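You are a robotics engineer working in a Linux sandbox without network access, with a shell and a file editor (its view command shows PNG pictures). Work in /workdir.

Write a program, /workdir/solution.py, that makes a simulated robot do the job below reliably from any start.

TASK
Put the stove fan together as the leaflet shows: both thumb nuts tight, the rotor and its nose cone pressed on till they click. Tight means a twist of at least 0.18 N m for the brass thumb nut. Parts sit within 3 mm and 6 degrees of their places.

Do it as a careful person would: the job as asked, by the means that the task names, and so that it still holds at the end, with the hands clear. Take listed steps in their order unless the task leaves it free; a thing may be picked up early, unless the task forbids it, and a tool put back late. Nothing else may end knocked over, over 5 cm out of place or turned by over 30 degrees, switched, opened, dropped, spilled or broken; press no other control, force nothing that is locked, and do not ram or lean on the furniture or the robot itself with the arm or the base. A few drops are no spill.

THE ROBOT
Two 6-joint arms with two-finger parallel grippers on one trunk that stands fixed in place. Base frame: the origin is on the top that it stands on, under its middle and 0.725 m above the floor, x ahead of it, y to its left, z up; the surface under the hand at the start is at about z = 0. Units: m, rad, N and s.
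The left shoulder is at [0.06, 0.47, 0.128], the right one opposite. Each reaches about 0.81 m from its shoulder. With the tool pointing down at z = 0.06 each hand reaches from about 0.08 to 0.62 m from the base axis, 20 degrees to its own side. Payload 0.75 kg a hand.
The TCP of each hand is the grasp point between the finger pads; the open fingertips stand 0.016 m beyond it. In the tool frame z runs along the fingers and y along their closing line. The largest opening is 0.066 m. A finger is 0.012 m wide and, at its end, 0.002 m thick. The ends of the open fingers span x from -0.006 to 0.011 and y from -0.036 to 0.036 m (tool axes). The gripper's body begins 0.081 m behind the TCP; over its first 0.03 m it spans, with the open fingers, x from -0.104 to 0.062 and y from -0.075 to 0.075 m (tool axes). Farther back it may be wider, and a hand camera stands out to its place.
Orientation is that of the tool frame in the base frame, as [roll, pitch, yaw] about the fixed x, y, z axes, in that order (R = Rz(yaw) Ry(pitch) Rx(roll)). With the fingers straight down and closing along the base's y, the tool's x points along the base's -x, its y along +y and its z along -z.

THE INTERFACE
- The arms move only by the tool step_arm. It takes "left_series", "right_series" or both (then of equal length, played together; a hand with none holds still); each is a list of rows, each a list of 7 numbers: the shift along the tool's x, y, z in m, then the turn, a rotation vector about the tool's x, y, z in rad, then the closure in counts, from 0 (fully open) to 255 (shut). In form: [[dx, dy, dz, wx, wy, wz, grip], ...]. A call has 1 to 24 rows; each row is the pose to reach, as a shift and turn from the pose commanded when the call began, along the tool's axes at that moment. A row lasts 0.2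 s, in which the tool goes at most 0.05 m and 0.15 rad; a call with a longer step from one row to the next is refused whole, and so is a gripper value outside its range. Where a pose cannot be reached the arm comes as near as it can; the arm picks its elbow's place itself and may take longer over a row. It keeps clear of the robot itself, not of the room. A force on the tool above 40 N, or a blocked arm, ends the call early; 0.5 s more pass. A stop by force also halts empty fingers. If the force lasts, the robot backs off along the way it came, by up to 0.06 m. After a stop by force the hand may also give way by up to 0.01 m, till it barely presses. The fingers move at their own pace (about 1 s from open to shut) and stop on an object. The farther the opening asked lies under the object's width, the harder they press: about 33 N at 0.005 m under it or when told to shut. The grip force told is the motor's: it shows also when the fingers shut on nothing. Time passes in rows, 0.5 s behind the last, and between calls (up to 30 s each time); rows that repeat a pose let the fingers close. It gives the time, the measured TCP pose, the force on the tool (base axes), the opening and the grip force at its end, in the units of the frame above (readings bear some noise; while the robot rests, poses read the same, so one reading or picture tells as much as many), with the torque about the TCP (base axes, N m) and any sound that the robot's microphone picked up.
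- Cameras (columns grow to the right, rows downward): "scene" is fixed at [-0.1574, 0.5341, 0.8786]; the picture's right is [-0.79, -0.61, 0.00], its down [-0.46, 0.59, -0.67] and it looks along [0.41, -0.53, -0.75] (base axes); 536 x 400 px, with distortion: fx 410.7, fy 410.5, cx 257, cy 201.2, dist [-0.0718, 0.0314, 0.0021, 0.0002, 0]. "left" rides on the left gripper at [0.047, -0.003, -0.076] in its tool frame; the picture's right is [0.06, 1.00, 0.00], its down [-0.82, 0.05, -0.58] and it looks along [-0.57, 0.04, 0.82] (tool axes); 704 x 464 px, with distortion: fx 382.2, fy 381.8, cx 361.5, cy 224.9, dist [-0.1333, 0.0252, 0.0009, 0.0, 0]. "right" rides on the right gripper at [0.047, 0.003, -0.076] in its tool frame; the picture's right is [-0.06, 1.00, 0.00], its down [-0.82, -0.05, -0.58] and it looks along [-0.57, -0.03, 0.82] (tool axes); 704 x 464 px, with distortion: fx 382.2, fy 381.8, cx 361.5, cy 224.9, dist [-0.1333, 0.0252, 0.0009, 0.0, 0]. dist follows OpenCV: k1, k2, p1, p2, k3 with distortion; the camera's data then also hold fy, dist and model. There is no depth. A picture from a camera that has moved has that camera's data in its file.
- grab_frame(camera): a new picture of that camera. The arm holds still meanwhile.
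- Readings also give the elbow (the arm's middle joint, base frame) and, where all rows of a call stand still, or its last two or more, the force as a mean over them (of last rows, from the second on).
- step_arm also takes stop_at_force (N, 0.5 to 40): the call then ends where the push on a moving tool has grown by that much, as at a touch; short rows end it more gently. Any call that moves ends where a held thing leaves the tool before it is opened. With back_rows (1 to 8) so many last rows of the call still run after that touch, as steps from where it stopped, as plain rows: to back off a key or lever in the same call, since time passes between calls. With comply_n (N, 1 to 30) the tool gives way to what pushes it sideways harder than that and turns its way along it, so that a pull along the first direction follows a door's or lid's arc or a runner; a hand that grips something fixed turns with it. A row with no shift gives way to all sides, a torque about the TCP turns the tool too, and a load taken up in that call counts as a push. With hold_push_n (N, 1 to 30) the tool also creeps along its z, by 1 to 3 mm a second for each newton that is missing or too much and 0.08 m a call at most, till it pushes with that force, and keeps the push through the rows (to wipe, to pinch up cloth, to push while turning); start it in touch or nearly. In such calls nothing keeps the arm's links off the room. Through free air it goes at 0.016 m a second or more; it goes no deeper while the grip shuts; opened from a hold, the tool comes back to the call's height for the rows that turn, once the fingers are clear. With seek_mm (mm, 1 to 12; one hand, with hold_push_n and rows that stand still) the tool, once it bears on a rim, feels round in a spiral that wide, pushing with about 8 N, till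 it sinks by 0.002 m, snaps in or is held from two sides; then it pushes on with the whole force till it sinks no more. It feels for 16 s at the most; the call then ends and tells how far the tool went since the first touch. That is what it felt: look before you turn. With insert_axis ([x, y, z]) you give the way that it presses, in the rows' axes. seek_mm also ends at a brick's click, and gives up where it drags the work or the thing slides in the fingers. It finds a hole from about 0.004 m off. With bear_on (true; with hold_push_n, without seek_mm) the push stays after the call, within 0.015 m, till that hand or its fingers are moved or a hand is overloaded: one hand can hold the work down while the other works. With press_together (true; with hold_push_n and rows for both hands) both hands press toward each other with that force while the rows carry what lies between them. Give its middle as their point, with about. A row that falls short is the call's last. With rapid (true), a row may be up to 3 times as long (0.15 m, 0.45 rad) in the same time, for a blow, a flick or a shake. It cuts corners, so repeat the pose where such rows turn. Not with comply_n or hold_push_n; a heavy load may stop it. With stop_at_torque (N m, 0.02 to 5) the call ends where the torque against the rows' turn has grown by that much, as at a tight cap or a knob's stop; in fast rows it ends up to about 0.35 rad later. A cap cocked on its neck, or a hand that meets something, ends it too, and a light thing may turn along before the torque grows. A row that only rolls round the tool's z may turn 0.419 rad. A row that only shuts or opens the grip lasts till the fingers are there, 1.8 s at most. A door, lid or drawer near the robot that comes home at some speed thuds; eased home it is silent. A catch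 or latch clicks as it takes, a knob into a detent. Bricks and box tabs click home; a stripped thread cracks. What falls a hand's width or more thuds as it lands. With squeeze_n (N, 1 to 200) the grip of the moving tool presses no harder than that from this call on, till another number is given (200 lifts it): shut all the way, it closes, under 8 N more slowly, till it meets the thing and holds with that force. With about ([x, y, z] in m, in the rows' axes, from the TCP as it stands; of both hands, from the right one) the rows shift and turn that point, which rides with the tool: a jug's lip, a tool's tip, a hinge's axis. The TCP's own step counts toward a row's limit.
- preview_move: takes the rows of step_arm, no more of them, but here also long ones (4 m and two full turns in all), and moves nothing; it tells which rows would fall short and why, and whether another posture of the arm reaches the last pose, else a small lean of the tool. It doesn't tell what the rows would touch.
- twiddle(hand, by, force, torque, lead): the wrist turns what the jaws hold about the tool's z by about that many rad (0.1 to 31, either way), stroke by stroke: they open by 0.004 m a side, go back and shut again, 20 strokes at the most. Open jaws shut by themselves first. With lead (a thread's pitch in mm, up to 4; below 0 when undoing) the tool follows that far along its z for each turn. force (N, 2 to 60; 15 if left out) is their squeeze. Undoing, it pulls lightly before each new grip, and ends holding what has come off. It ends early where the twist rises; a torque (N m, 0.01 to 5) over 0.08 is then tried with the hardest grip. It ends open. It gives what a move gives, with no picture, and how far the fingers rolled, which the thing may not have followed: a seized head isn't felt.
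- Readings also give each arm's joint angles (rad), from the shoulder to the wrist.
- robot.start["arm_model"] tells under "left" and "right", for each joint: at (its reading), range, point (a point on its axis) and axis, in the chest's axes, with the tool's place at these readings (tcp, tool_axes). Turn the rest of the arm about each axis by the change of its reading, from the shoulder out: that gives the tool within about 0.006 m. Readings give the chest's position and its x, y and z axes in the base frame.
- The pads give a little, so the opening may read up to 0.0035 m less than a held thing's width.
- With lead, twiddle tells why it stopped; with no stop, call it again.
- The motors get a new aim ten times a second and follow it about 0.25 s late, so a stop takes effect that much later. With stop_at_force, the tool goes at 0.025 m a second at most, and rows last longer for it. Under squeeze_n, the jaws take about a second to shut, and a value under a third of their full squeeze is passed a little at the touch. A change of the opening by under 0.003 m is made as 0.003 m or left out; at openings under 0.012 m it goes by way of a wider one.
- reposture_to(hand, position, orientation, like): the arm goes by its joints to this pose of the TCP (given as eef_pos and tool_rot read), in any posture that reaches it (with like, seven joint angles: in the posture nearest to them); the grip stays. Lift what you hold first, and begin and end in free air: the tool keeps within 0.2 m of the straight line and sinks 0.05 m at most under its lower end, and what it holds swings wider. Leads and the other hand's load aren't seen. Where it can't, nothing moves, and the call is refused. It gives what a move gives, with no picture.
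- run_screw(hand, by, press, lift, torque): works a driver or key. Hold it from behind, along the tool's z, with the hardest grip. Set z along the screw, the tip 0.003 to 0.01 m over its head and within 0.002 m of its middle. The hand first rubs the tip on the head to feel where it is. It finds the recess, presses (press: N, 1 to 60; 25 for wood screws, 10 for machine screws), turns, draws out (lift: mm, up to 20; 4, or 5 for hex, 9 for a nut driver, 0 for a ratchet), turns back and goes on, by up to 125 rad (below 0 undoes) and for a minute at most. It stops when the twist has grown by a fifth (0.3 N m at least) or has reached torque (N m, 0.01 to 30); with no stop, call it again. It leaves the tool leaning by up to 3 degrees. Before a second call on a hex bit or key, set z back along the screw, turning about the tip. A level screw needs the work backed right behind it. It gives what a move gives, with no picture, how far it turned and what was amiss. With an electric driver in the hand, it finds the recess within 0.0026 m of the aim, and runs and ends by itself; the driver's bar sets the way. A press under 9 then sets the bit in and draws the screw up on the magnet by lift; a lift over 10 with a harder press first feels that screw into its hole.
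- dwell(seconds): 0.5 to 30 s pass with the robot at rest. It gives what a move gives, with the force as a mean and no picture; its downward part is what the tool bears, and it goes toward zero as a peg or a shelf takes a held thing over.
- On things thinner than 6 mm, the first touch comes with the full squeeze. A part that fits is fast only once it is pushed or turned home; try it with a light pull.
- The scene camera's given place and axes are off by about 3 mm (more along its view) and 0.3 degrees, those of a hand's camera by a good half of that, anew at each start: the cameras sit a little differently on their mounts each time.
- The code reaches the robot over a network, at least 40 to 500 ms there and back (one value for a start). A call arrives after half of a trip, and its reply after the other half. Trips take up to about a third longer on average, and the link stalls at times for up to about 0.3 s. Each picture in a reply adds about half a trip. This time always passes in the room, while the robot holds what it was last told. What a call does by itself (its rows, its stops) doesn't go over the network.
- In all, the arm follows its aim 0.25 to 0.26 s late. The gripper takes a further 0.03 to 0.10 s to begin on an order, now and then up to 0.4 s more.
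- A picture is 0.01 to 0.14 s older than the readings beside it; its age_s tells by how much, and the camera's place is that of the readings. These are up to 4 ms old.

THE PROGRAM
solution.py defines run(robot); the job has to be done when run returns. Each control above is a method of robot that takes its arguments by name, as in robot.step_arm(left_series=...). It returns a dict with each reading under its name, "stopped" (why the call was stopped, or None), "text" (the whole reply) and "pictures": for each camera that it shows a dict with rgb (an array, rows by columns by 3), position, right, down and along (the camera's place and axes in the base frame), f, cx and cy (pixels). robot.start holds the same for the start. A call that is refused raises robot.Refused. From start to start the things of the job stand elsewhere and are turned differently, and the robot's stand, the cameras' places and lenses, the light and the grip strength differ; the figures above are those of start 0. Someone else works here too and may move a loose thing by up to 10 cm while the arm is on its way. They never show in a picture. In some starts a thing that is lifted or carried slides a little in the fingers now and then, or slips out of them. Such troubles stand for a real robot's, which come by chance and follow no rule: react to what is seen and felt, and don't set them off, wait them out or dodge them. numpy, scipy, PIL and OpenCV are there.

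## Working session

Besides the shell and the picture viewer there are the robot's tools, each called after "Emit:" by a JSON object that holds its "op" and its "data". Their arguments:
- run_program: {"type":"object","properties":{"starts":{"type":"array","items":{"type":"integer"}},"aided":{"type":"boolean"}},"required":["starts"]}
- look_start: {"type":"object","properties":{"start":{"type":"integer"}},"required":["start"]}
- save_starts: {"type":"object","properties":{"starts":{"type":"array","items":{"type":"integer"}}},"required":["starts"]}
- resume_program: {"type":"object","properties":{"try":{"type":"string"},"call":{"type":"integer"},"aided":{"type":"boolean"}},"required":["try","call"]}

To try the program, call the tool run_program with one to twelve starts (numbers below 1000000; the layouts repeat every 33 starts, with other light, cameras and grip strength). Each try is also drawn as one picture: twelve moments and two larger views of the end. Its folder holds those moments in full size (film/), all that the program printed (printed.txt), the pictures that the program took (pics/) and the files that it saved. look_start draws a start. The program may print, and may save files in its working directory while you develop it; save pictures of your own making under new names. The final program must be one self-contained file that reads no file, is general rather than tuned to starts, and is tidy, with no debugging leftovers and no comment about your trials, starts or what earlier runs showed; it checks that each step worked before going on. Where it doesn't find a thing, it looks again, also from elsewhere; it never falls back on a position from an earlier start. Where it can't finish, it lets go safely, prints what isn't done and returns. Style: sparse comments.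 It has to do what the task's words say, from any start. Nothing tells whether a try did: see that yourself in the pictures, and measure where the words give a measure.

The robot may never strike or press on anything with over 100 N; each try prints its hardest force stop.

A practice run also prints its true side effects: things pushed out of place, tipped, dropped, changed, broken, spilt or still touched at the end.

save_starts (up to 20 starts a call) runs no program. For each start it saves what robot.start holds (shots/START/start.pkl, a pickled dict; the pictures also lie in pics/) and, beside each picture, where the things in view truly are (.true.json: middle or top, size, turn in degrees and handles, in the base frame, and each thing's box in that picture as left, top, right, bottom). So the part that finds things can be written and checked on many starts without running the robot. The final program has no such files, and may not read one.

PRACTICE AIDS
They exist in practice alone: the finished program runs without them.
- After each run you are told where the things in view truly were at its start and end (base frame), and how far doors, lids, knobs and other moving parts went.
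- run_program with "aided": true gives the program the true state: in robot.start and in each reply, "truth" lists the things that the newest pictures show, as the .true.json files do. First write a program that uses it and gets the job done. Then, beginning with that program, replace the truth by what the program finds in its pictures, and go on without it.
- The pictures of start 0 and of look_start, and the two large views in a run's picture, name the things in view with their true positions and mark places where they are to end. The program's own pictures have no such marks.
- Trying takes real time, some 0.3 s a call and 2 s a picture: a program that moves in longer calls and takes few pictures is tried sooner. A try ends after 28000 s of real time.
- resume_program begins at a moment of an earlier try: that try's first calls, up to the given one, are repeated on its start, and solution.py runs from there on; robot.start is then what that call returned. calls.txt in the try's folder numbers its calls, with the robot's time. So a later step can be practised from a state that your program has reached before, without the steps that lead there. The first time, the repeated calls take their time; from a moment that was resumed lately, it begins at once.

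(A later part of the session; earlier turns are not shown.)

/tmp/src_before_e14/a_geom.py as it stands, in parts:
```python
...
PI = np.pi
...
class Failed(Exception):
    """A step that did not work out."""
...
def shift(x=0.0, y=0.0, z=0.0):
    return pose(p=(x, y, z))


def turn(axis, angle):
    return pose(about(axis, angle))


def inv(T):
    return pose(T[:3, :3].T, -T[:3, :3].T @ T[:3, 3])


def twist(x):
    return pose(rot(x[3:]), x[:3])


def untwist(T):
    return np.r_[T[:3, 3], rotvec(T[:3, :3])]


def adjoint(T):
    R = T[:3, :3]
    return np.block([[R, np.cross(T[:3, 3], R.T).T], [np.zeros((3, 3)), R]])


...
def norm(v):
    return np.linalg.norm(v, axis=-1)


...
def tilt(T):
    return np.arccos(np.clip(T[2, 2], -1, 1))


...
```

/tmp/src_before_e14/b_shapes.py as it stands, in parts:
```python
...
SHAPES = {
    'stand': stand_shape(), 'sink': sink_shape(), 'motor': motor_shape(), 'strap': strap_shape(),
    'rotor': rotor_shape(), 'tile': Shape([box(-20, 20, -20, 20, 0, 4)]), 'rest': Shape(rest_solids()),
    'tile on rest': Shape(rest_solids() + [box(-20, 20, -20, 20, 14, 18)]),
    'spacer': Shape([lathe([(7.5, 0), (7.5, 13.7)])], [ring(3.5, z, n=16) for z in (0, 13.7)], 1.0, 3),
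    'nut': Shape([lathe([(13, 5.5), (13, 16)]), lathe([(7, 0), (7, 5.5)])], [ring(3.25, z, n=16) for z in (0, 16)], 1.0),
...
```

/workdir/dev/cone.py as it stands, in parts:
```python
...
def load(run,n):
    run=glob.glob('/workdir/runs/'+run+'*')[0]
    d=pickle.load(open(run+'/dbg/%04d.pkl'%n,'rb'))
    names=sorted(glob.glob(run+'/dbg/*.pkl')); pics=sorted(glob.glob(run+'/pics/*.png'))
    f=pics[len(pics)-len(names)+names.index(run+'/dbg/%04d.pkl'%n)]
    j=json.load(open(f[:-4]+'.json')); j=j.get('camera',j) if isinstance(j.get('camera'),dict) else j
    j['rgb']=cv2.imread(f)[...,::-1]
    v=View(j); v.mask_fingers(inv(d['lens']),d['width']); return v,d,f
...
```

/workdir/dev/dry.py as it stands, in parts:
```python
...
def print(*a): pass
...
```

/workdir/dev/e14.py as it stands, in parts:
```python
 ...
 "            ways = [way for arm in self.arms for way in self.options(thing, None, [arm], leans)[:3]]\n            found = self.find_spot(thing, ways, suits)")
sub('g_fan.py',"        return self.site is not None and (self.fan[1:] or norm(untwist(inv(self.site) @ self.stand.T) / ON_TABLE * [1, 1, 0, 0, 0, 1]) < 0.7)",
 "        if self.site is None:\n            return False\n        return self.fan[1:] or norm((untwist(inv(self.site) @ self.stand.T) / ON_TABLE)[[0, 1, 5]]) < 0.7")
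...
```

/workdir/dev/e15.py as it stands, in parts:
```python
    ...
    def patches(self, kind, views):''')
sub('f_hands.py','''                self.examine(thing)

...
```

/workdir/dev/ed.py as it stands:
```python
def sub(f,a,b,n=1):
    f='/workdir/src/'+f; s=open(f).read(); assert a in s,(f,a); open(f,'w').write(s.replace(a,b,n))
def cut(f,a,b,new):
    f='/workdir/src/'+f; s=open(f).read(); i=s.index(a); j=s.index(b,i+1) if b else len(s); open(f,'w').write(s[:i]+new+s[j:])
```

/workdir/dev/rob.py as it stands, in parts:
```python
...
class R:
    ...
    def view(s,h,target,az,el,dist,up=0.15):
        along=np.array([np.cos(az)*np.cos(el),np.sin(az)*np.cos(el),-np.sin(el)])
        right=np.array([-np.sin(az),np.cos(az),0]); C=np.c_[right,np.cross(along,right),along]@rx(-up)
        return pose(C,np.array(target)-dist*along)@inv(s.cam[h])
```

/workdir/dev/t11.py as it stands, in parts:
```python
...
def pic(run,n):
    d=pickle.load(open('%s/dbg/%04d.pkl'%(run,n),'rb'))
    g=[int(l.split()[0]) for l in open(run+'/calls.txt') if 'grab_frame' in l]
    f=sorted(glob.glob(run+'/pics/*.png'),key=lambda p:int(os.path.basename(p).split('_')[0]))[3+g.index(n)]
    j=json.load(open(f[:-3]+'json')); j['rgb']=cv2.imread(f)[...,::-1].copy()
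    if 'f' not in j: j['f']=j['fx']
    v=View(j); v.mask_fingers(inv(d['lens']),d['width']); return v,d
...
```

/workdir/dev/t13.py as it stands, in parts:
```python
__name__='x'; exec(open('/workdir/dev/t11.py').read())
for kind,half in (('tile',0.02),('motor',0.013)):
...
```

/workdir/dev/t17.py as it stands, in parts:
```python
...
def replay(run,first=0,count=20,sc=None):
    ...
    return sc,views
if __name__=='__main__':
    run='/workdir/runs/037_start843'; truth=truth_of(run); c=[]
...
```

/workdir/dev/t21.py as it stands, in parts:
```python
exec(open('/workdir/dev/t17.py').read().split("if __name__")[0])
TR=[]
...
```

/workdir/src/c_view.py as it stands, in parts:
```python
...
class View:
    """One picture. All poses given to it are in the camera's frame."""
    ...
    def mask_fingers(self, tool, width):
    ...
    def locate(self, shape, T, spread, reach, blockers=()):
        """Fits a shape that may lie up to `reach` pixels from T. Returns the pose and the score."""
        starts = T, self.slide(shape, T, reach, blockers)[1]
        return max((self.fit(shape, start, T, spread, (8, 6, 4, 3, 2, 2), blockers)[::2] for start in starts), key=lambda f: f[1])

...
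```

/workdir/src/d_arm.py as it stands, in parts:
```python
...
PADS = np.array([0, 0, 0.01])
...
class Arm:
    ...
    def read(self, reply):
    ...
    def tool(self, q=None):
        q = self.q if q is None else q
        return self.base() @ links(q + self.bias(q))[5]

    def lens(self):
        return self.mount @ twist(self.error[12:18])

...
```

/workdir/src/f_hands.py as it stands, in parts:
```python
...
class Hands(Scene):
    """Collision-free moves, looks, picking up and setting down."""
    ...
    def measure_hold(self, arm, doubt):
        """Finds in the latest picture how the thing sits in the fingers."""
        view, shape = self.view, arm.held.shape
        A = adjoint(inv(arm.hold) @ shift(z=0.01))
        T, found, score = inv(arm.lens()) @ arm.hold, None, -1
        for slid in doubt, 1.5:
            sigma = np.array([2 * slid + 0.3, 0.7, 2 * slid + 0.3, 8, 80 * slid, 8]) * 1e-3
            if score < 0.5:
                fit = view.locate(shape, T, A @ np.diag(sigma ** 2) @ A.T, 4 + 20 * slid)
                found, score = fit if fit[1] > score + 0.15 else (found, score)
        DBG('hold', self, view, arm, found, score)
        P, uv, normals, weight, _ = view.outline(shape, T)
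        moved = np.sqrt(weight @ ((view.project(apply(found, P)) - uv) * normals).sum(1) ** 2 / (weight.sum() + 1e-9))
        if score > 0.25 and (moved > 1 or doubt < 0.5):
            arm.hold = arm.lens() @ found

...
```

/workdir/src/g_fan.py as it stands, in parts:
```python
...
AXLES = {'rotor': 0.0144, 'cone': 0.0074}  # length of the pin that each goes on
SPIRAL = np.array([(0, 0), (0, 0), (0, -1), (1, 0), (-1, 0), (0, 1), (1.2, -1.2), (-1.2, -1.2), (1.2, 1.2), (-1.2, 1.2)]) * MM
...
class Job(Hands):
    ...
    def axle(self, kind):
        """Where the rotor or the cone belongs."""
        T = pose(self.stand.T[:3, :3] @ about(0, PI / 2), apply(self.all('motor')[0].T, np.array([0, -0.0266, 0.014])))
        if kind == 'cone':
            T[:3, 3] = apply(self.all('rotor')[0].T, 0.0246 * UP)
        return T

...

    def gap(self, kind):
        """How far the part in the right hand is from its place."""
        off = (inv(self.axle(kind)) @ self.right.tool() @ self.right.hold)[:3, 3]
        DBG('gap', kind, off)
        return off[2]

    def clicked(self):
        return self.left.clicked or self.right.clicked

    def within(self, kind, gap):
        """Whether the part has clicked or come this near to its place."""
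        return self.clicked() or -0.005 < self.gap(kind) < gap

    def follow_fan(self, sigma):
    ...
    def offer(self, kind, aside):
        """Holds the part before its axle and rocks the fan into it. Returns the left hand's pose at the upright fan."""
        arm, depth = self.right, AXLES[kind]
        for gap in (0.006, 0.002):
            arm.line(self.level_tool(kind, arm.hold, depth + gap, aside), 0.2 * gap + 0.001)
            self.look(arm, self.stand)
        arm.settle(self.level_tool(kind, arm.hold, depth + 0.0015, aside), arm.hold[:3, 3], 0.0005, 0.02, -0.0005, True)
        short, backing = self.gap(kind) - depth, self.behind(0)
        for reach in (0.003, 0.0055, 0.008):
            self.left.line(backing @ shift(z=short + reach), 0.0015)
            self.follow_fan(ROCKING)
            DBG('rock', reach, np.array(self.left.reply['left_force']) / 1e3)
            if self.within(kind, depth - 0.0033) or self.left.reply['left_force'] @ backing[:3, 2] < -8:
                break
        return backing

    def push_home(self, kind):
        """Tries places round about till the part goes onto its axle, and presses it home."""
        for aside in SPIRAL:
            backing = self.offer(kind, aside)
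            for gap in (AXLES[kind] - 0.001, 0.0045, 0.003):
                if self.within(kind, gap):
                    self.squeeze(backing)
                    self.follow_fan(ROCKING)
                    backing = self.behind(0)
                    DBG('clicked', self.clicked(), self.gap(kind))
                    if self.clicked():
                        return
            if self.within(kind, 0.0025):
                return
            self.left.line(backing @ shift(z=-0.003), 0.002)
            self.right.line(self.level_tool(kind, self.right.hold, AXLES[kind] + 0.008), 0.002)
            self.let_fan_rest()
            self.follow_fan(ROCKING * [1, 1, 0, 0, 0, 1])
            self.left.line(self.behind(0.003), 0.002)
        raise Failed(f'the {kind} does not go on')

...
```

View /workdir/view/m6.png

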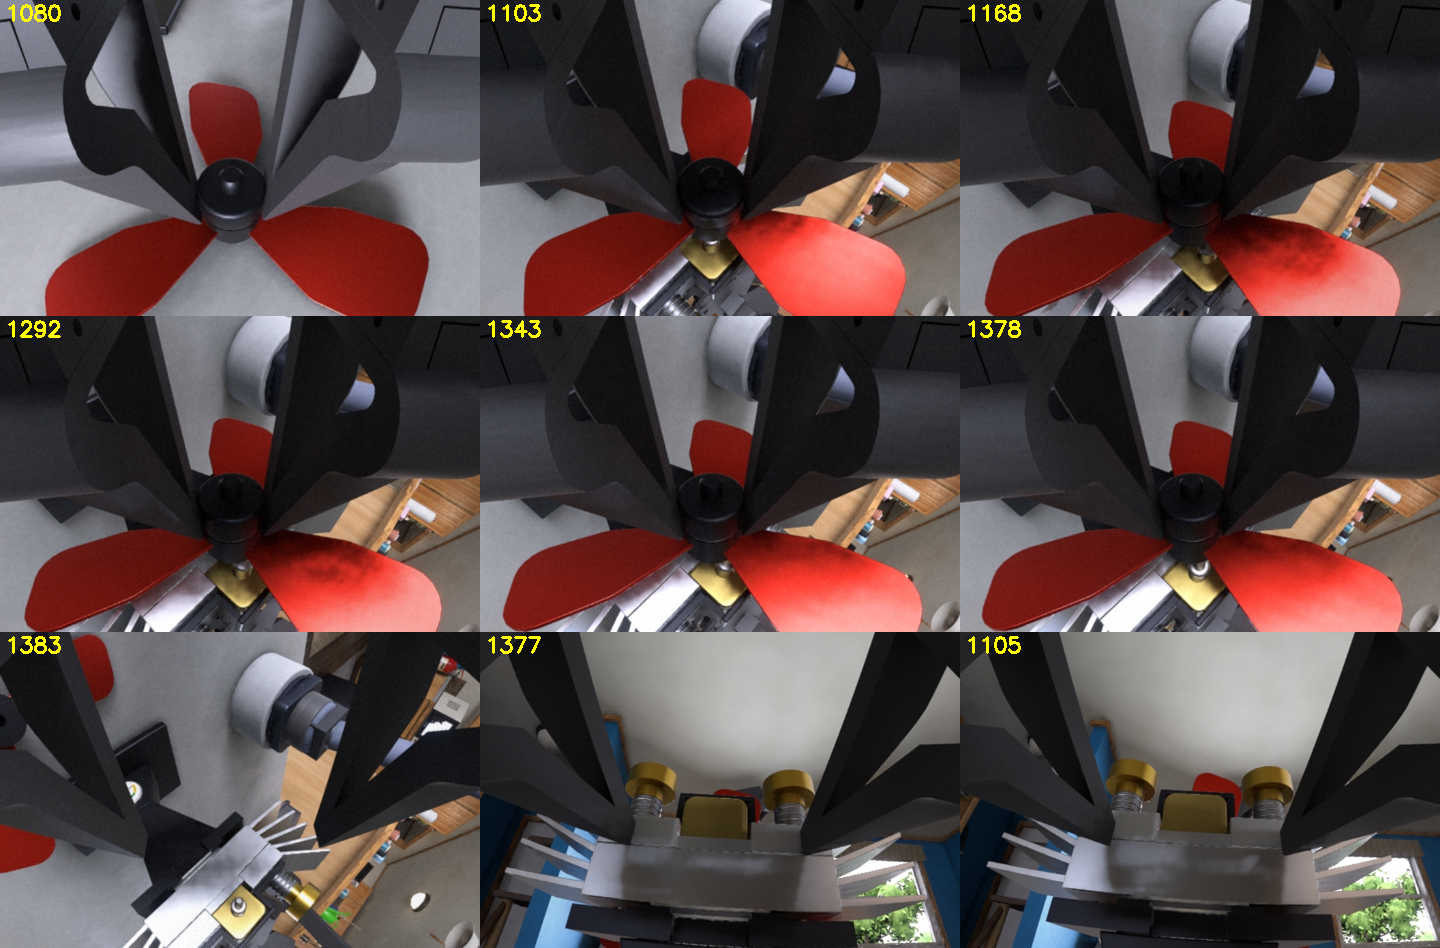

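```bash
cd /workdir/dev; export OMP_NUM_THREADS=1 OPENBLAS_NUM_THREADS=1; cat > t22.py <<'EOF'
import glob,re,sys
for kind in ('rotor','cone'):
  print(kind)
  for f in sorted(glob.glob('/workdir/runs/03[1-5]*/log.txt')):
    s=open(f).read()
    if '===== pressing the %s on'%kind not in s: continue
    s=s.split('===== pressing the %s on'%kind)[-1].split('=====')[0]
    out=[];g=None;z=[];sc=[]
    for l in s.split('\n'):
        w=l.replace('[',' ').replace(']',' ').split()
        if len(w)<2: continue
        if w[1]=='gap': g='(%s %s %s)'%tuple(w[3:6])
        if w[1]=='hold': sc.append(float(w[3]))
        if w[1]=='rock': out.append('r')
        if w[1]=='squeeze':
            if w[2]=='2': out.append(g); z=[]
            z.append(float(w[11]))
        if w[1]=='clicked': out.append('z%s..F%d %s%s'%(','.join('%.0f'%v for v in z[0:6:2]),2*len(z),w[2][0],w[3])); z=[]
    print(f.split('/')[3][9:],'s%.2f/%.2f'%(sc[1],min(sc)),''.join(out),end=' ; ')
  print()
EOF
python t22.py
```

```text
rotor
1 s0.73/0.70 rr(-0.7 -0.5 8.6)z0,1,1..F30 T-0.4 ; 11 s0.75/0.68 rr(-0.3 0.3 10.2)z-0,0,2..F28 T-1.3 ; 7 s0.73/0.71 rr(0.3 0.1 10.2)z0,1,2..F30 T-3.0 ; 8 s0.74/0.71 rr(-0.3 1. 10.1)z0,0,1..F28 T-1.8 ; 13 s0.75/0.72 rr(-0.5 0.5 9.)z1,2,3..F26 T-2.8 ; 14 s0.77/0.69 r(0. -0.9 10.7)z-0,0,1..F28 T-1.1 ; 16 s0.72/0.70 rr(-0.4 0.5 8.3)z-0,-0,0..F34 T-1.7 ; 19 s0.70/0.53 rr(0.1 0.1 10.2)z-0,0,1..F26 T-1.9 ; 21 s0.73/0.71 rr(-0.5 0.5 9.6)z0,1,1..F34 T-1.0 ; 24 s0.74/0.69 rr(-0.9 0.5 8.7)z0,1,1..F30 T-1.9 ; 25 s0.75/0.72 r(0.1 -0.4 10.9)z0,1,2..F26 T-1.3 ; 28 s0.74/0.65 r(-0.5 0.1 11.)z-0,0,0..F34 T-1.8 ; 35 s0.77/0.74 rr(0.2 2.7 10.)z-0,0,0..F28 T-0.4 ; 38 s0.72/0.68 rr(-0.5 0. 9.3)z-1,-1,0..F26 T-0.6 ; 39 s0.74/0.72 rr(0. -0.4 9.5)z0,1,2..F28 T-1.4 ; 42 s0.75/0.70 rr(-0.1 0.5 10.1)z1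,2,4..F24 T-2.2 ; 45 s0.76/0.66 rr(1. -0.5 12.1)z0,1,3..F26 T-2.0 ; 48 s0.74/0.70 r(-0.3 0.4 11.)z-0,1,2..F28 T-1.5 ; 50 s0.75/0.64 rr(-0.3 -0.2 9.3)z-0,0,1..F32 T-2.4 ; 51 s0.65/0.65 rr(-0.4 0.9 10.6)z-0,-0,1..F28 T-2.8 ; 53 s0.77/0.74 rr(-0.2 0.5 10.4)z0,1,3..F28 T-2.0 ; 36 s0.76/0.74 rr(-0.4 -0.6 9.9)z0,1,2..F30 T-1.4 ; 43 s0.38/0.35 rr(-0.6 -0.3 9.6)z-1,-1,-0..F26 T-2.0 ; 55 s0.74/0.71 rr(-0.1 -0.4 8.4)z-0,0,0..F30 T-2.5 ; 56 s0.64/0.59 rr(-0.5 0.6 9.2)z-1,-1,-1..F30 T-1.7 ; 59 s0.26/0.24 rr(0.1 0. 8.8)z-1,-1,1..F26 T-2.3 ; 66 s0.77/0.71 rr(-0.6 0.2 8.8)z0,1,1..F28 T-0.7 ; 70 s0.67/0.67 rr(0.4 0.5 9.)z0,1,2..F28 T-1.4 ; 33 s0.74/0.65 rr(-0.5 -0.6 10.6)z-0,-0,0..F34 T-1.4 ; 60 s0.76/0.72 rr(0.3 0.1 9.2)z0,1,2..F30 T-2.1 ; 61 s0.29/0.29 rr(0.3 0.2 8.7)z1,2,2..F28 T-2.5 ; 62 s0.73/0.73 rr(-0.9 -0.7 10.5)z0,1,3..F30 T-1.1 ; 63 s0.76/0.73 rr(-0.8 -0.4 10.3)z-0,0,1..F30 T-2.0 ; 64 s0.77/0.69 r(-0.5 -0. 11.1)z0,1,3..F28 T-3.0 ; 65 s0.74/0.72 rr(-0.7 -1.1 10.6)z1,2,4..F28 T-1.8 ; 
cone
1 s0.92/0.83 rr(0.2 0.3 3.6)z-0,0..F6 T2.6 ; 11 s0.94/0.66 rr(-0.4 0.5 2.9)z-0,-0,-0..F12 T0.3 ; 7 s0.94/0.93 rr(0.2 0.6 3.5)z-1,-1,-1..F10 T2.3 ; 8 s0.91/0.83 rr(0.2 -0. 3.8)z-0,-0,-0..F14 T0.6 ; 13 s0.94/0.82 rr(-0.3 0.1 3.8)z-0,0,1..F10 T1.0 ; 14 s0.94/0.84 r(-0. -0.3 3.7)z-1,-0,0..F10 T2.2 ; 16 s0.89/0.85 rr(0.2 0.3 3.3)z-1,-1,-1..F14 T2.7 ; 19 s0.92/0.91 rr(0.9 -0.2 4.4)z-0,0,0..F14 T2.7 ; 21 s0.84/0.75 rrz..F0 T2.4 ; 24 s0.93/0.82 r(-0.2 0.6 4.1)z-1,-1,-1..F16 T1.1 ; 25 s0.71/0.71 rrz..F0 T0.9 ; 28 s0.92/0.73 rr(-0.4 0.2 3.)z-1,-1,-1..F18 T0.8 ; 35 s0.88/0.88 rr(-0.2 -0.1 3.2)z-0,1..F6 T1.5 ; 38 s0.90/0.90 rrrz..F0 T3.3 ; 39 s0.69/0.69 rr(0.2 -0.2 3.5)z-1,-1,-1..F14 T2.6 ; 42 s0.97/0.91 rr(0.3 0.1 3.1)z0,0..F8 T1.0 ; 45 s0.96/0.85 rr(-0.1 0.3 2.8)z-0,-0,0..F10 T1.6 ; 48 s0.92/0.87 rr(0.3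 0. 3.3)z-1,-1,-1..F14 T1.7 ; 50 s0.97/0.83 rr(-0.4 0.8 3.1)z-1,-0,-0..F16 T1.2 ; 51 s0.93/0.79 rrrr(-0.5 0.2 3.5)z-2,-2,-2..F16 T2.0 ; 53 s0.94/0.88 rr(-0.2 0.2 3.5)z-1,-1,-0..F12 T2.2 ; 36 s0.94/0.93 rrz..F0 T2.4 ; 43 s0.94/0.87 rr(-0.2 0.2 3.)z0,0..F8 T1.9 ; 55 s0.91/0.85 r(0.1 0.5 3.8)z-2,-1,-1..F12 T2.3 ; 56 s0.93/0.82 r(-0.2 0.8 4.1)z-1,-1,-1..F14 T2.6 ; 59 s0.59/0.59 rr(-0.3 0. 2.7)z-1,-1,-0..F12 T-0.5 ; 66 s0.96/0.95 r(-0.1 0.7 4.1)z-1,-1,-0..F12 T2.2 ; 70 s0.65/0.65 rr(0.8 0.3 4.)z-1..F4 T2.6 ; 33 s0.93/0.84 rr(0.1 -0. 3.8)z-1,-1,-1..F14 T0.7 ; 60 s0.92/0.89 r(-0.3 0.8 3.2)z-1,-1,-0..F16 T0.9 ; 61 s0.92/0.90 rr(-0. 0.3 2.6)z-1,-1,-0..F16 T1.3 ; 62 s0.93/0.73 rr(-0.2 0.2 3.)z-0,-0,0..F10 T1.4 ; 63 s0.91/0.90 rr(0. 0.1 3.4)z0,0,1..F10 T1.6 ; 64 s0.67/0.67 rr(-0.1 0.2 3.3)z-1,-1,-1..F12 T1.4 ; 65 s0.94/0.83 rr(0.1 0. 3.6)z-1,-1,-1..F12 T2.3 ; 
```

```bash
cd /workdir/dev; export OMP_NUM_THREADS=1 OPENBLAS_NUM_THREADS=1; cat t11.py | head -12; for r in 034_start43 034_start59 035_start61; do grep "hold rotor" ../runs/$r/log.txt | tail -n +1 | head -3 | cut -c1-90; done; python - <<'EOF'
import glob,collections
low=collections.Counter(); tot=collections.Counter()
for f in sorted(glob.glob('/workdir/runs/03[1-5]*/log.txt')):
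    for l in open(f):
        w=l.split()
        if len(w)>3 and w[1]=='hold':
            tot[w[2]]+=1
            if float(w[3])<0.5: low[w[2],f.split('/')[3][9:]]+=1
print(dict(low),dict(tot))
EOF
```

```text
exec(open('/workdir/dev/load.py').read())
import json,re
def pic(run,n):
    d=pickle.load(open('%s/dbg/%04d.pkl'%(run,n),'rb'))
    g=[int(l.split()[0]) for l in open(run+'/calls.txt') if 'grab_frame' in l]
    f=sorted(glob.glob(run+'/pics/*.png'),key=lambda p:int(os.path.basename(p).split('_')[0]))[3+g.index(n)]
    j=json.load(open(f[:-3]+'json')); j['rgb']=cv2.imread(f)[...,::-1].copy()
    if 'f' not in j: j['f']=j['fx']
    v=View(j); v.mask_fingers(inv(d['lens']),d['width']); return v,d
def joint(views,shape,T,spread,rough):
    # views: (view, eye, blockers)
    prior=T
1166 hold rotor 0.35 [-2.6 -1.4 -0.   4.8 -8.4 25.5] w 23.2
1175 hold rotor 0.38 [ 0.4  0.3  0.   4.9 -4.4  3.9] w 23.2
1184 hold rotor 0.40 [ 0.1  0.3 -0.1  2.3  0.4  5.2] w 23.2
1167 hold rotor 0.78 [-0.3  0.1  0.1  1.7 -4.7  5.3] w 22.8
1174 hold rotor 0.26 [ 1.4 -0.1  2.  -1.2 21.   3.6] w 22.3
1183 hold rotor 0.27 [-0.  -0.1  0.1 -0.8 -0.1  3.7] w 22.3
1175 hold rotor 0.72 [-0.4 -0.3 -0.8  1.1 -2.4  4. ] w 22.7
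1184 hold rotor 0.29 [-0.6 -2.6 -1.1  3.2 -3.8 24.6] w 22.7
1193 hold rotor 0.33 [ 0.2  0.2 -0.3  0.5  2.7  9.8] w 22.7Traceback (most recent call last):
  File "<stdin>", line 8, in <module>
ValueError: could not convert string to float: 'on'
```

Emit:
{"op": "save_starts", "data": {"starts": [2537]}}

```text
shots/2537: start.pkl, pics/000_scene.true.json, pics/000_right.true.json, pics/000_left.true.json
```

```bash
cd /workdir/dev; export OMP_NUM_THREADS=1 OPENBLAS_NUM_THREADS=1; cat > t23.py <<'EOF'
exec(open('/workdir/dev/t11.py').read().split("def joint")[0])
import collections
low=collections.Counter()
for f in sorted(glob.glob('/workdir/runs/03[1-5]*/log.txt')):
    for m in re.finditer(r'^(\d+) hold (\w+) (0\.\d\d)',open(f).read(),re.M):
        if float(m[3])<0.5: low[m[2]+f.split('/')[3][9:]]+=1
print(dict(low))
def wide(v,lens,hold,rng,n=40):
    sh=SHAPES['rotor']; best=None
    for i in range(n):
        h=shift(z=0.01)@twist(np.r_[0,0,0,rng.normal(0,1,3)*[0.03,0.15,0.1]*(i>0)])@shift(z=-0.01)@hold
        A=adjoint(inv(h)@shift(z=0.01)); r=v.locate(sh,inv(lens)@h,A@np.diag((np.array([3,0.7,3,40,100,100])*1e-3)**2)@A.T,30)
        if best is None or r[1]>best[1]: best=r
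    return lens@best[0],best[1]
rng=np.random.default_rng(0)
def rel(a,b): return untwist(shift(z=-0.01)@a@inv(b)@shift(z=0.01))*1e3
for run,n in (('034_start43',1175),('034_start59',1174),('035_start61',1184),('034_start66',None)):
    run='/workdir/runs/'+run
    n=n or int(re.findall(r'^(\d+) hold rotor',open(run+'/log.txt').read(),re.M)[1])
    v,d=pic(run,n); h,s=wide(v,d['lens'],d['hold'],rng); print(run[-7:],'%.2f'%s,rel(h,d['hold']))
exec(open('/workdir/dev/t17.py').read().split("if __name__")[0].split('\n',1)[1])
sc,_=replay('/workdir/runs/039_start2537',0,1); lens=sc.right.mount; h=h0=d['hold']
for n in (1080,1087,1103,1106,1109,1129,1148,1152,1168,1184,1292,1378):
    f=glob.glob('/workdir/runs/039_start2537/pics/%d_right.png'%n)[0]; j=json.load(open(f[:-3]+'json')); j['rgb']=cv2.imread(f)[...,::-1].copy(); v=View(j); v.mask_fingers(inv(lens),0.0227)
    h,s=wide(v,lens,h,rng,25)
    print(n,'%.2f'%s,rel(h,h0))
    if n==1080: h0=h
EOF
python t23.py
```

```text
{'cone1': 1, 'rotor8': 2, 'rotor43': 4, 'cone55': 1, 'rotor59': 8, 'rotor61': 3}
start43 0.76 [  1.2   1.4  -2.  -32.2  11.5  37.7]
start59 0.73 [  1.1  -0.5   2.6  -6.8   0.7 206.7]
start61 0.74 [-1.   0.1 -0.2  0.1 -8.6 87. ]
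start66 0.77 [ 0.1  0.2 -0.   4.1 -0.8  1. ]
1080 0.71 [-0.3  1.3 -0.4  0.6  1.2 -4.8]
1087 0.76 [ -0.5   0.1   0.4   3.8 -18.5 111.3]
1103 0.74 [ -0.5   0.1   0.6   0.2 -20.9 113.1]
1106 0.73 [ -0.5   0.1   0.6   0.8 -20.1 113.9]
1109 0.74 [ -0.5   0.1   0.6   0.5 -20.2 113.7]
1129 0.71 [ -0.3  -0.1  -0.3   8.1 182.2 171.5]
1148 0.72 [ -0.4   0.   -0.3  12.5 177.8 172.8]
1152 0.72 [ -0.4  -0.   -0.2  11.7 177.  173.5]
1168 0.71 [ -0.3   0.   -0.2  13.3 183.2 174.7]
1184 0.71 [ -0.4   0.   -0.1  13.1 189.  175.4]
1292 0.71 [ -0.4  -0.   -0.1  17.9 195.4 182.6]
1378 0.70 [ -0.4  -0.1  -0.1  14.1 221.3 188. ]
```

```bash
cd /workdir/dev; export OMP_NUM_THREADS=1 OPENBLAS_NUM_THREADS=1; cat > e16.py <<'EOF'
from ed import sub,cut
cut('f_hands.py',"        A = adjoint(inv(arm.hold) @ shift(z=0.01))","        DBG('hold'",'''        pads = inv(arm.hold) @ shift(*PADS)
        A, T, found, score = adjoint(pads), inv(arm.lens()) @ arm.hold, None, -1
        starts, spin, enough, margin = [(T, doubt), (T, 1.5)], 0, 0.5, 0.15
        if arm.held.kind == 'rotor':  # its round hub may also roll between the pads
            starts += [(T @ pads @ turn(1, a) @ inv(pads) @ turn(2, 0.1 * k), 1.5)
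                       for k in sorted(range(-10, 11), key=abs) for a in (0, -0.2, 0.2)]
            spin, enough, margin = 60, 0.62, 0.03
        for start, slid in starts:
            sigma = np.array([2 * slid + 0.3, 0.7, 2 * slid + 0.3, 8, 80 * slid, 8 + spin * slid]) * 1e-3
            if score < enough:
                fit = view.locate(shape, start, A @ np.diag(sigma ** 2) @ A.T, 4 + 20 * slid)
                found, score = fit if fit[1] > score + margin else (found, score)
''')
sub('g_fan.py','''    def gap(self, kind):
        """How far the part in the right hand is from its place."""
        off = (inv(self.axle(kind)) @ self.right.tool() @ self.right.hold)[:3, 3]
        DBG('gap', kind, off)
        return off[2]
''','''    def offset(self, kind):
        """Where the part in the right hand is, seen from its place."""
        return (inv(self.axle(kind)) @ self.right.tool() @ self.right.hold)[:3, 3]
''')
sub('g_fan.py','''        """Whether the part has clicked or come this near to its place."""
        return self.clicked() or -0.005 < self.gap(kind) < gap
''','''        """Whether the part has clicked, or is on its axle and this near to its place."""
        off = self.offset(kind)
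        DBG('gap', kind, off)
        return self.clicked() or (norm(off[:2]) < 0.004 and -0.005 < off[2] < gap)
''')
sub('g_fan.py',"short, backing = self.gap(kind) - depth","short, backing = self.offset(kind)[2] - depth")
sub('g_fan.py',"self.clicked(), self.gap(kind))","self.clicked(), self.offset(kind)[2])")
sub('g_fan.py',"(AXLES[kind] - 0.001, 0.0045, 0.003)","(AXLES[kind] - 0.002, 0.0045, 0.003)")
sub('g_fan.py','''        for aside in SPIRAL:
            backing = self.offer(kind, aside)
''','''        for aside in SPIRAL:
            if tilt(self.right.hold) < PI - 0.12:
                raise Failed(f'the {kind} sits askew in the fingers')
            backing = self.offer(kind, aside)
''')
EOF
python e16.py; cat > t24.py <<'EOF'
exec(open('/workdir/dev/t11.py').read().split("def joint")[0])
from types import SimpleNamespace as N
S=[]
def DBG(tag,*a):
    if tag=='hold': S.append(a[4])
def measure(v,lens,hold,doubt):
    arm=N(held=N(kind='rotor',shape=SHAPES['rotor']),hold=hold,lens=lambda:lens); Hands.measure_hold(N(view=v),arm,doubt); return arm.hold
res=[];tl={'rotor':[],'cone':[]};after=[]
for run in sorted(glob.glob('/workdir/runs/03[1-5]*')):
    log=open(run+'/log.txt').read(); ms=re.findall(r'^(\d+) hold rotor (0\.\d\d)',log,re.M); t0=time.time(); new=[];mv=[]
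    for n,s in ms:
        v,d=pic(run,int(n)); h=measure(v,d['lens'],d['hold'],0.5); new.append(S[-1])
        if float(s)>0.62: mv.append(norm((h-d['lens']@d['found'])[:2,3])*1e3 if h is not d['hold'] else 0)
    if ms: res.append((min(float(s) for _,s in ms),min(new),max(mv,default=0),(time.time()-t0)/len(ms)))
    for k in tl:
        m=re.findall(r'^(\d+) hold %s 0'%k,log,re.M)
        if m: tl[k].append(PI-tilt(pickle.load(open('%s/dbg/%04d.pkl'%(run,int(m[-4])),'rb'))['hold']))
    if ' pressed ' in log: after+=[float(x) for x in re.findall(r'look right stand 0\.\d\d rotor (0\.\d\d)',log[log.index(' clicked '):])[:2]]
res=np.array(sorted(res)); print('old/new',[('%.2f>%.2f'%tuple(r[:2])) for r in res[:8]],'min new %.2f'%res[:,1].min(),'max shift %.2f'%res[:,2].max(),'slowest %.1fs'%res[:,3].max())
print({k:np.sort(v)[-4:]*1e3 for k,v in tl.items()},sorted(after)[:6])
exec(open('/workdir/dev/t17.py').read().split("if __name__")[0].split('\n',1)[1])
sc,_=replay('/workdir/runs/039_start2537',0,1); lens=sc.right.mount; h=d['hold']; out=[]
for n in (1080,1087,1103,1109,1129,1168,1378):
    f=glob.glob('/workdir/runs/039_start2537/pics/%d_right.png'%n)[0]; j=json.load(open(f[:-3]+'json')); j['rgb']=cv2.imread(f)[...,::-1].copy(); v=View(j); v.mask_fingers(inv(lens),0.0227)
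    h=measure(v,lens,h,1); out.append('%d %.2f tilt %.2f'%(n,S[-1],PI-tilt(h)))
print(out)
EOF
python t24.py
```

```text
Traceback (most recent call last):
  File "/workdir/dev/t24.py", line 13, in <module>
    if float(s)>0.62: mv.append(norm((h-d['lens']@d['found'])[:2,3])*1e3 if h is not d['hold'] else 0)
                                        ~~~~~~~~~^~~~~~~~~~~
ValueError: matmul: Input operand 1 does not have enough dimensions (has 0, gufunc core with signature (n?,k),(k,m?)->(n?,m?) requires 1)
```

```bash
cd /workdir; ls; ls src dev | head -150; cat dev/t24.py; cat src/final.sh
```

```text
dev
pics
runs
shots
solution.py
src
src_028
start0
view
dev:
__pycache__
an1.py
an2.py
cone.py
cone_fit.pkl
cover.py
dbg.py
dry.py
e1.py
e10.py
e11.py
e12.py
e13.py
e14.py
e15.py
e16.py
e2.py
e3.py
e4.py
e5.py
e6.py
e7.py
e8.py
e9.py
ed.py
em.py
em2.py
final_v1.py
final_v2.py
fitmodel.py
fp.py
fs.py
fs2.py
guard.py
kin.py
lag.py
lay.py
layouts.py
lint.py
load.py
mont.py
motor_fit.pkl
nut_fit.pkl
p.sh
rob.py
rotor_fit.pkl
showpics.py
sink_fit.pkl
spacer_fit.pkl
stand_fit.pkl
stand_fit2.pkl
stand_fit3.pkl
strap_fit.pkl
sv.py
t1.py
t10.py
t11.py
t12.py
t13.py
t14.py
t15.py
t16.py
t17.py
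t18.py
t19.py
t2.py
t20.py
t21.py
t22.py
t23.py
t24.py
t3.py
t4.py
t5.py
t6.py
t7.py
t8.py
t9.py
tile_fit.pkl
vis.py
zoom.py

src:
a_geom.py
b_shapes.py
c_view.py
d_arm.py
e_scene.py
f_hands.py
final.sh
g_fan.py
mk.sh
tail_dev.py
tail_exp.py
tail_guard.py
tail_lay.py
tail_survey.py
exec(open('/workdir/dev/t11.py').read().split("def joint")[0])
from types import SimpleNamespace as N
S=[]
def DBG(tag,*a):
    if tag=='hold': S.append(a[4])
def measure(v,lens,hold,doubt):
    arm=N(held=N(kind='rotor',shape=SHAPES['rotor']),hold=hold,lens=lambda:lens); Hands.measure_hold(N(view=v),arm,doubt); return arm.hold
res=[];tl={'rotor':[],'cone':[]};after=[]
for run in sorted(glob.glob('/workdir/runs/03[1-5]*')):
    log=open(run+'/log.txt').read(); ms=re.findall(r'^(\d+) hold rotor (0\.\d\d)',log,re.M); t0=time.time(); new=[];mv=[]
    for n,s in ms:
        v,d=pic(run,int(n)); h=measure(v,d['lens'],d['hold'],0.5); new.append(S[-1])
        if float(s)>0.62: mv.append(norm((h-d['lens']@d['found'])[:2,3])*1e3 if h is not d['hold'] else 0)
    if ms: res.append((min(float(s) for _,s in ms),min(new),max(mv,default=0),(time.time()-t0)/len(ms)))
    for k in tl:
        m=re.findall(r'^(\d+) hold %s 0'%k,log,re.M)
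        if m: tl[k].append(PI-tilt(pickle.load(open('%s/dbg/%04d.pkl'%(run,int(m[-4])),'rb'))['hold']))
    if ' pressed ' in log: after+=[float(x) for x in re.findall(r'look right stand 0\.\d\d rotor (0\.\d\d)',log[log.index(' clicked '):])[:2]]
res=np.array(sorted(res)); print('old/new',[('%.2f>%.2f'%tuple(r[:2])) for r in res[:8]],'min new %.2f'%res[:,1].min(),'max shift %.2f'%res[:,2].max(),'slowest %.1fs'%res[:,3].max())
print({k:np.sort(v)[-4:]*1e3 for k,v in tl.items()},sorted(after)[:6])
exec(open('/workdir/dev/t17.py').read().split("if __name__")[0].split('\n',1)[1])
sc,_=replay('/workdir/runs/039_start2537',0,1); lens=sc.right.mount; h=d['hold']; out=[]
for n in (1080,1087,1103,1109,1129,1168,1378):
    f=glob.glob('/workdir/runs/039_start2537/pics/%d_right.png'%n)[0]; j=json.load(open(f[:-3]+'json')); j['rgb']=cv2.imread(f)[...,::-1].copy(); v=View(j); v.mask_fingers(inv(lens),0.0227)
    h=measure(v,lens,h,1); out.append('%d %.2f tilt %.2f'%(n,S[-1],PI-tilt(h)))
print(out)
cd /workdir/src; cat [a-g]_*.py | grep -v '^ *DBG(' > ../solution.py; python3 /workdir/dev/lint.py /workdir/solution.py
```

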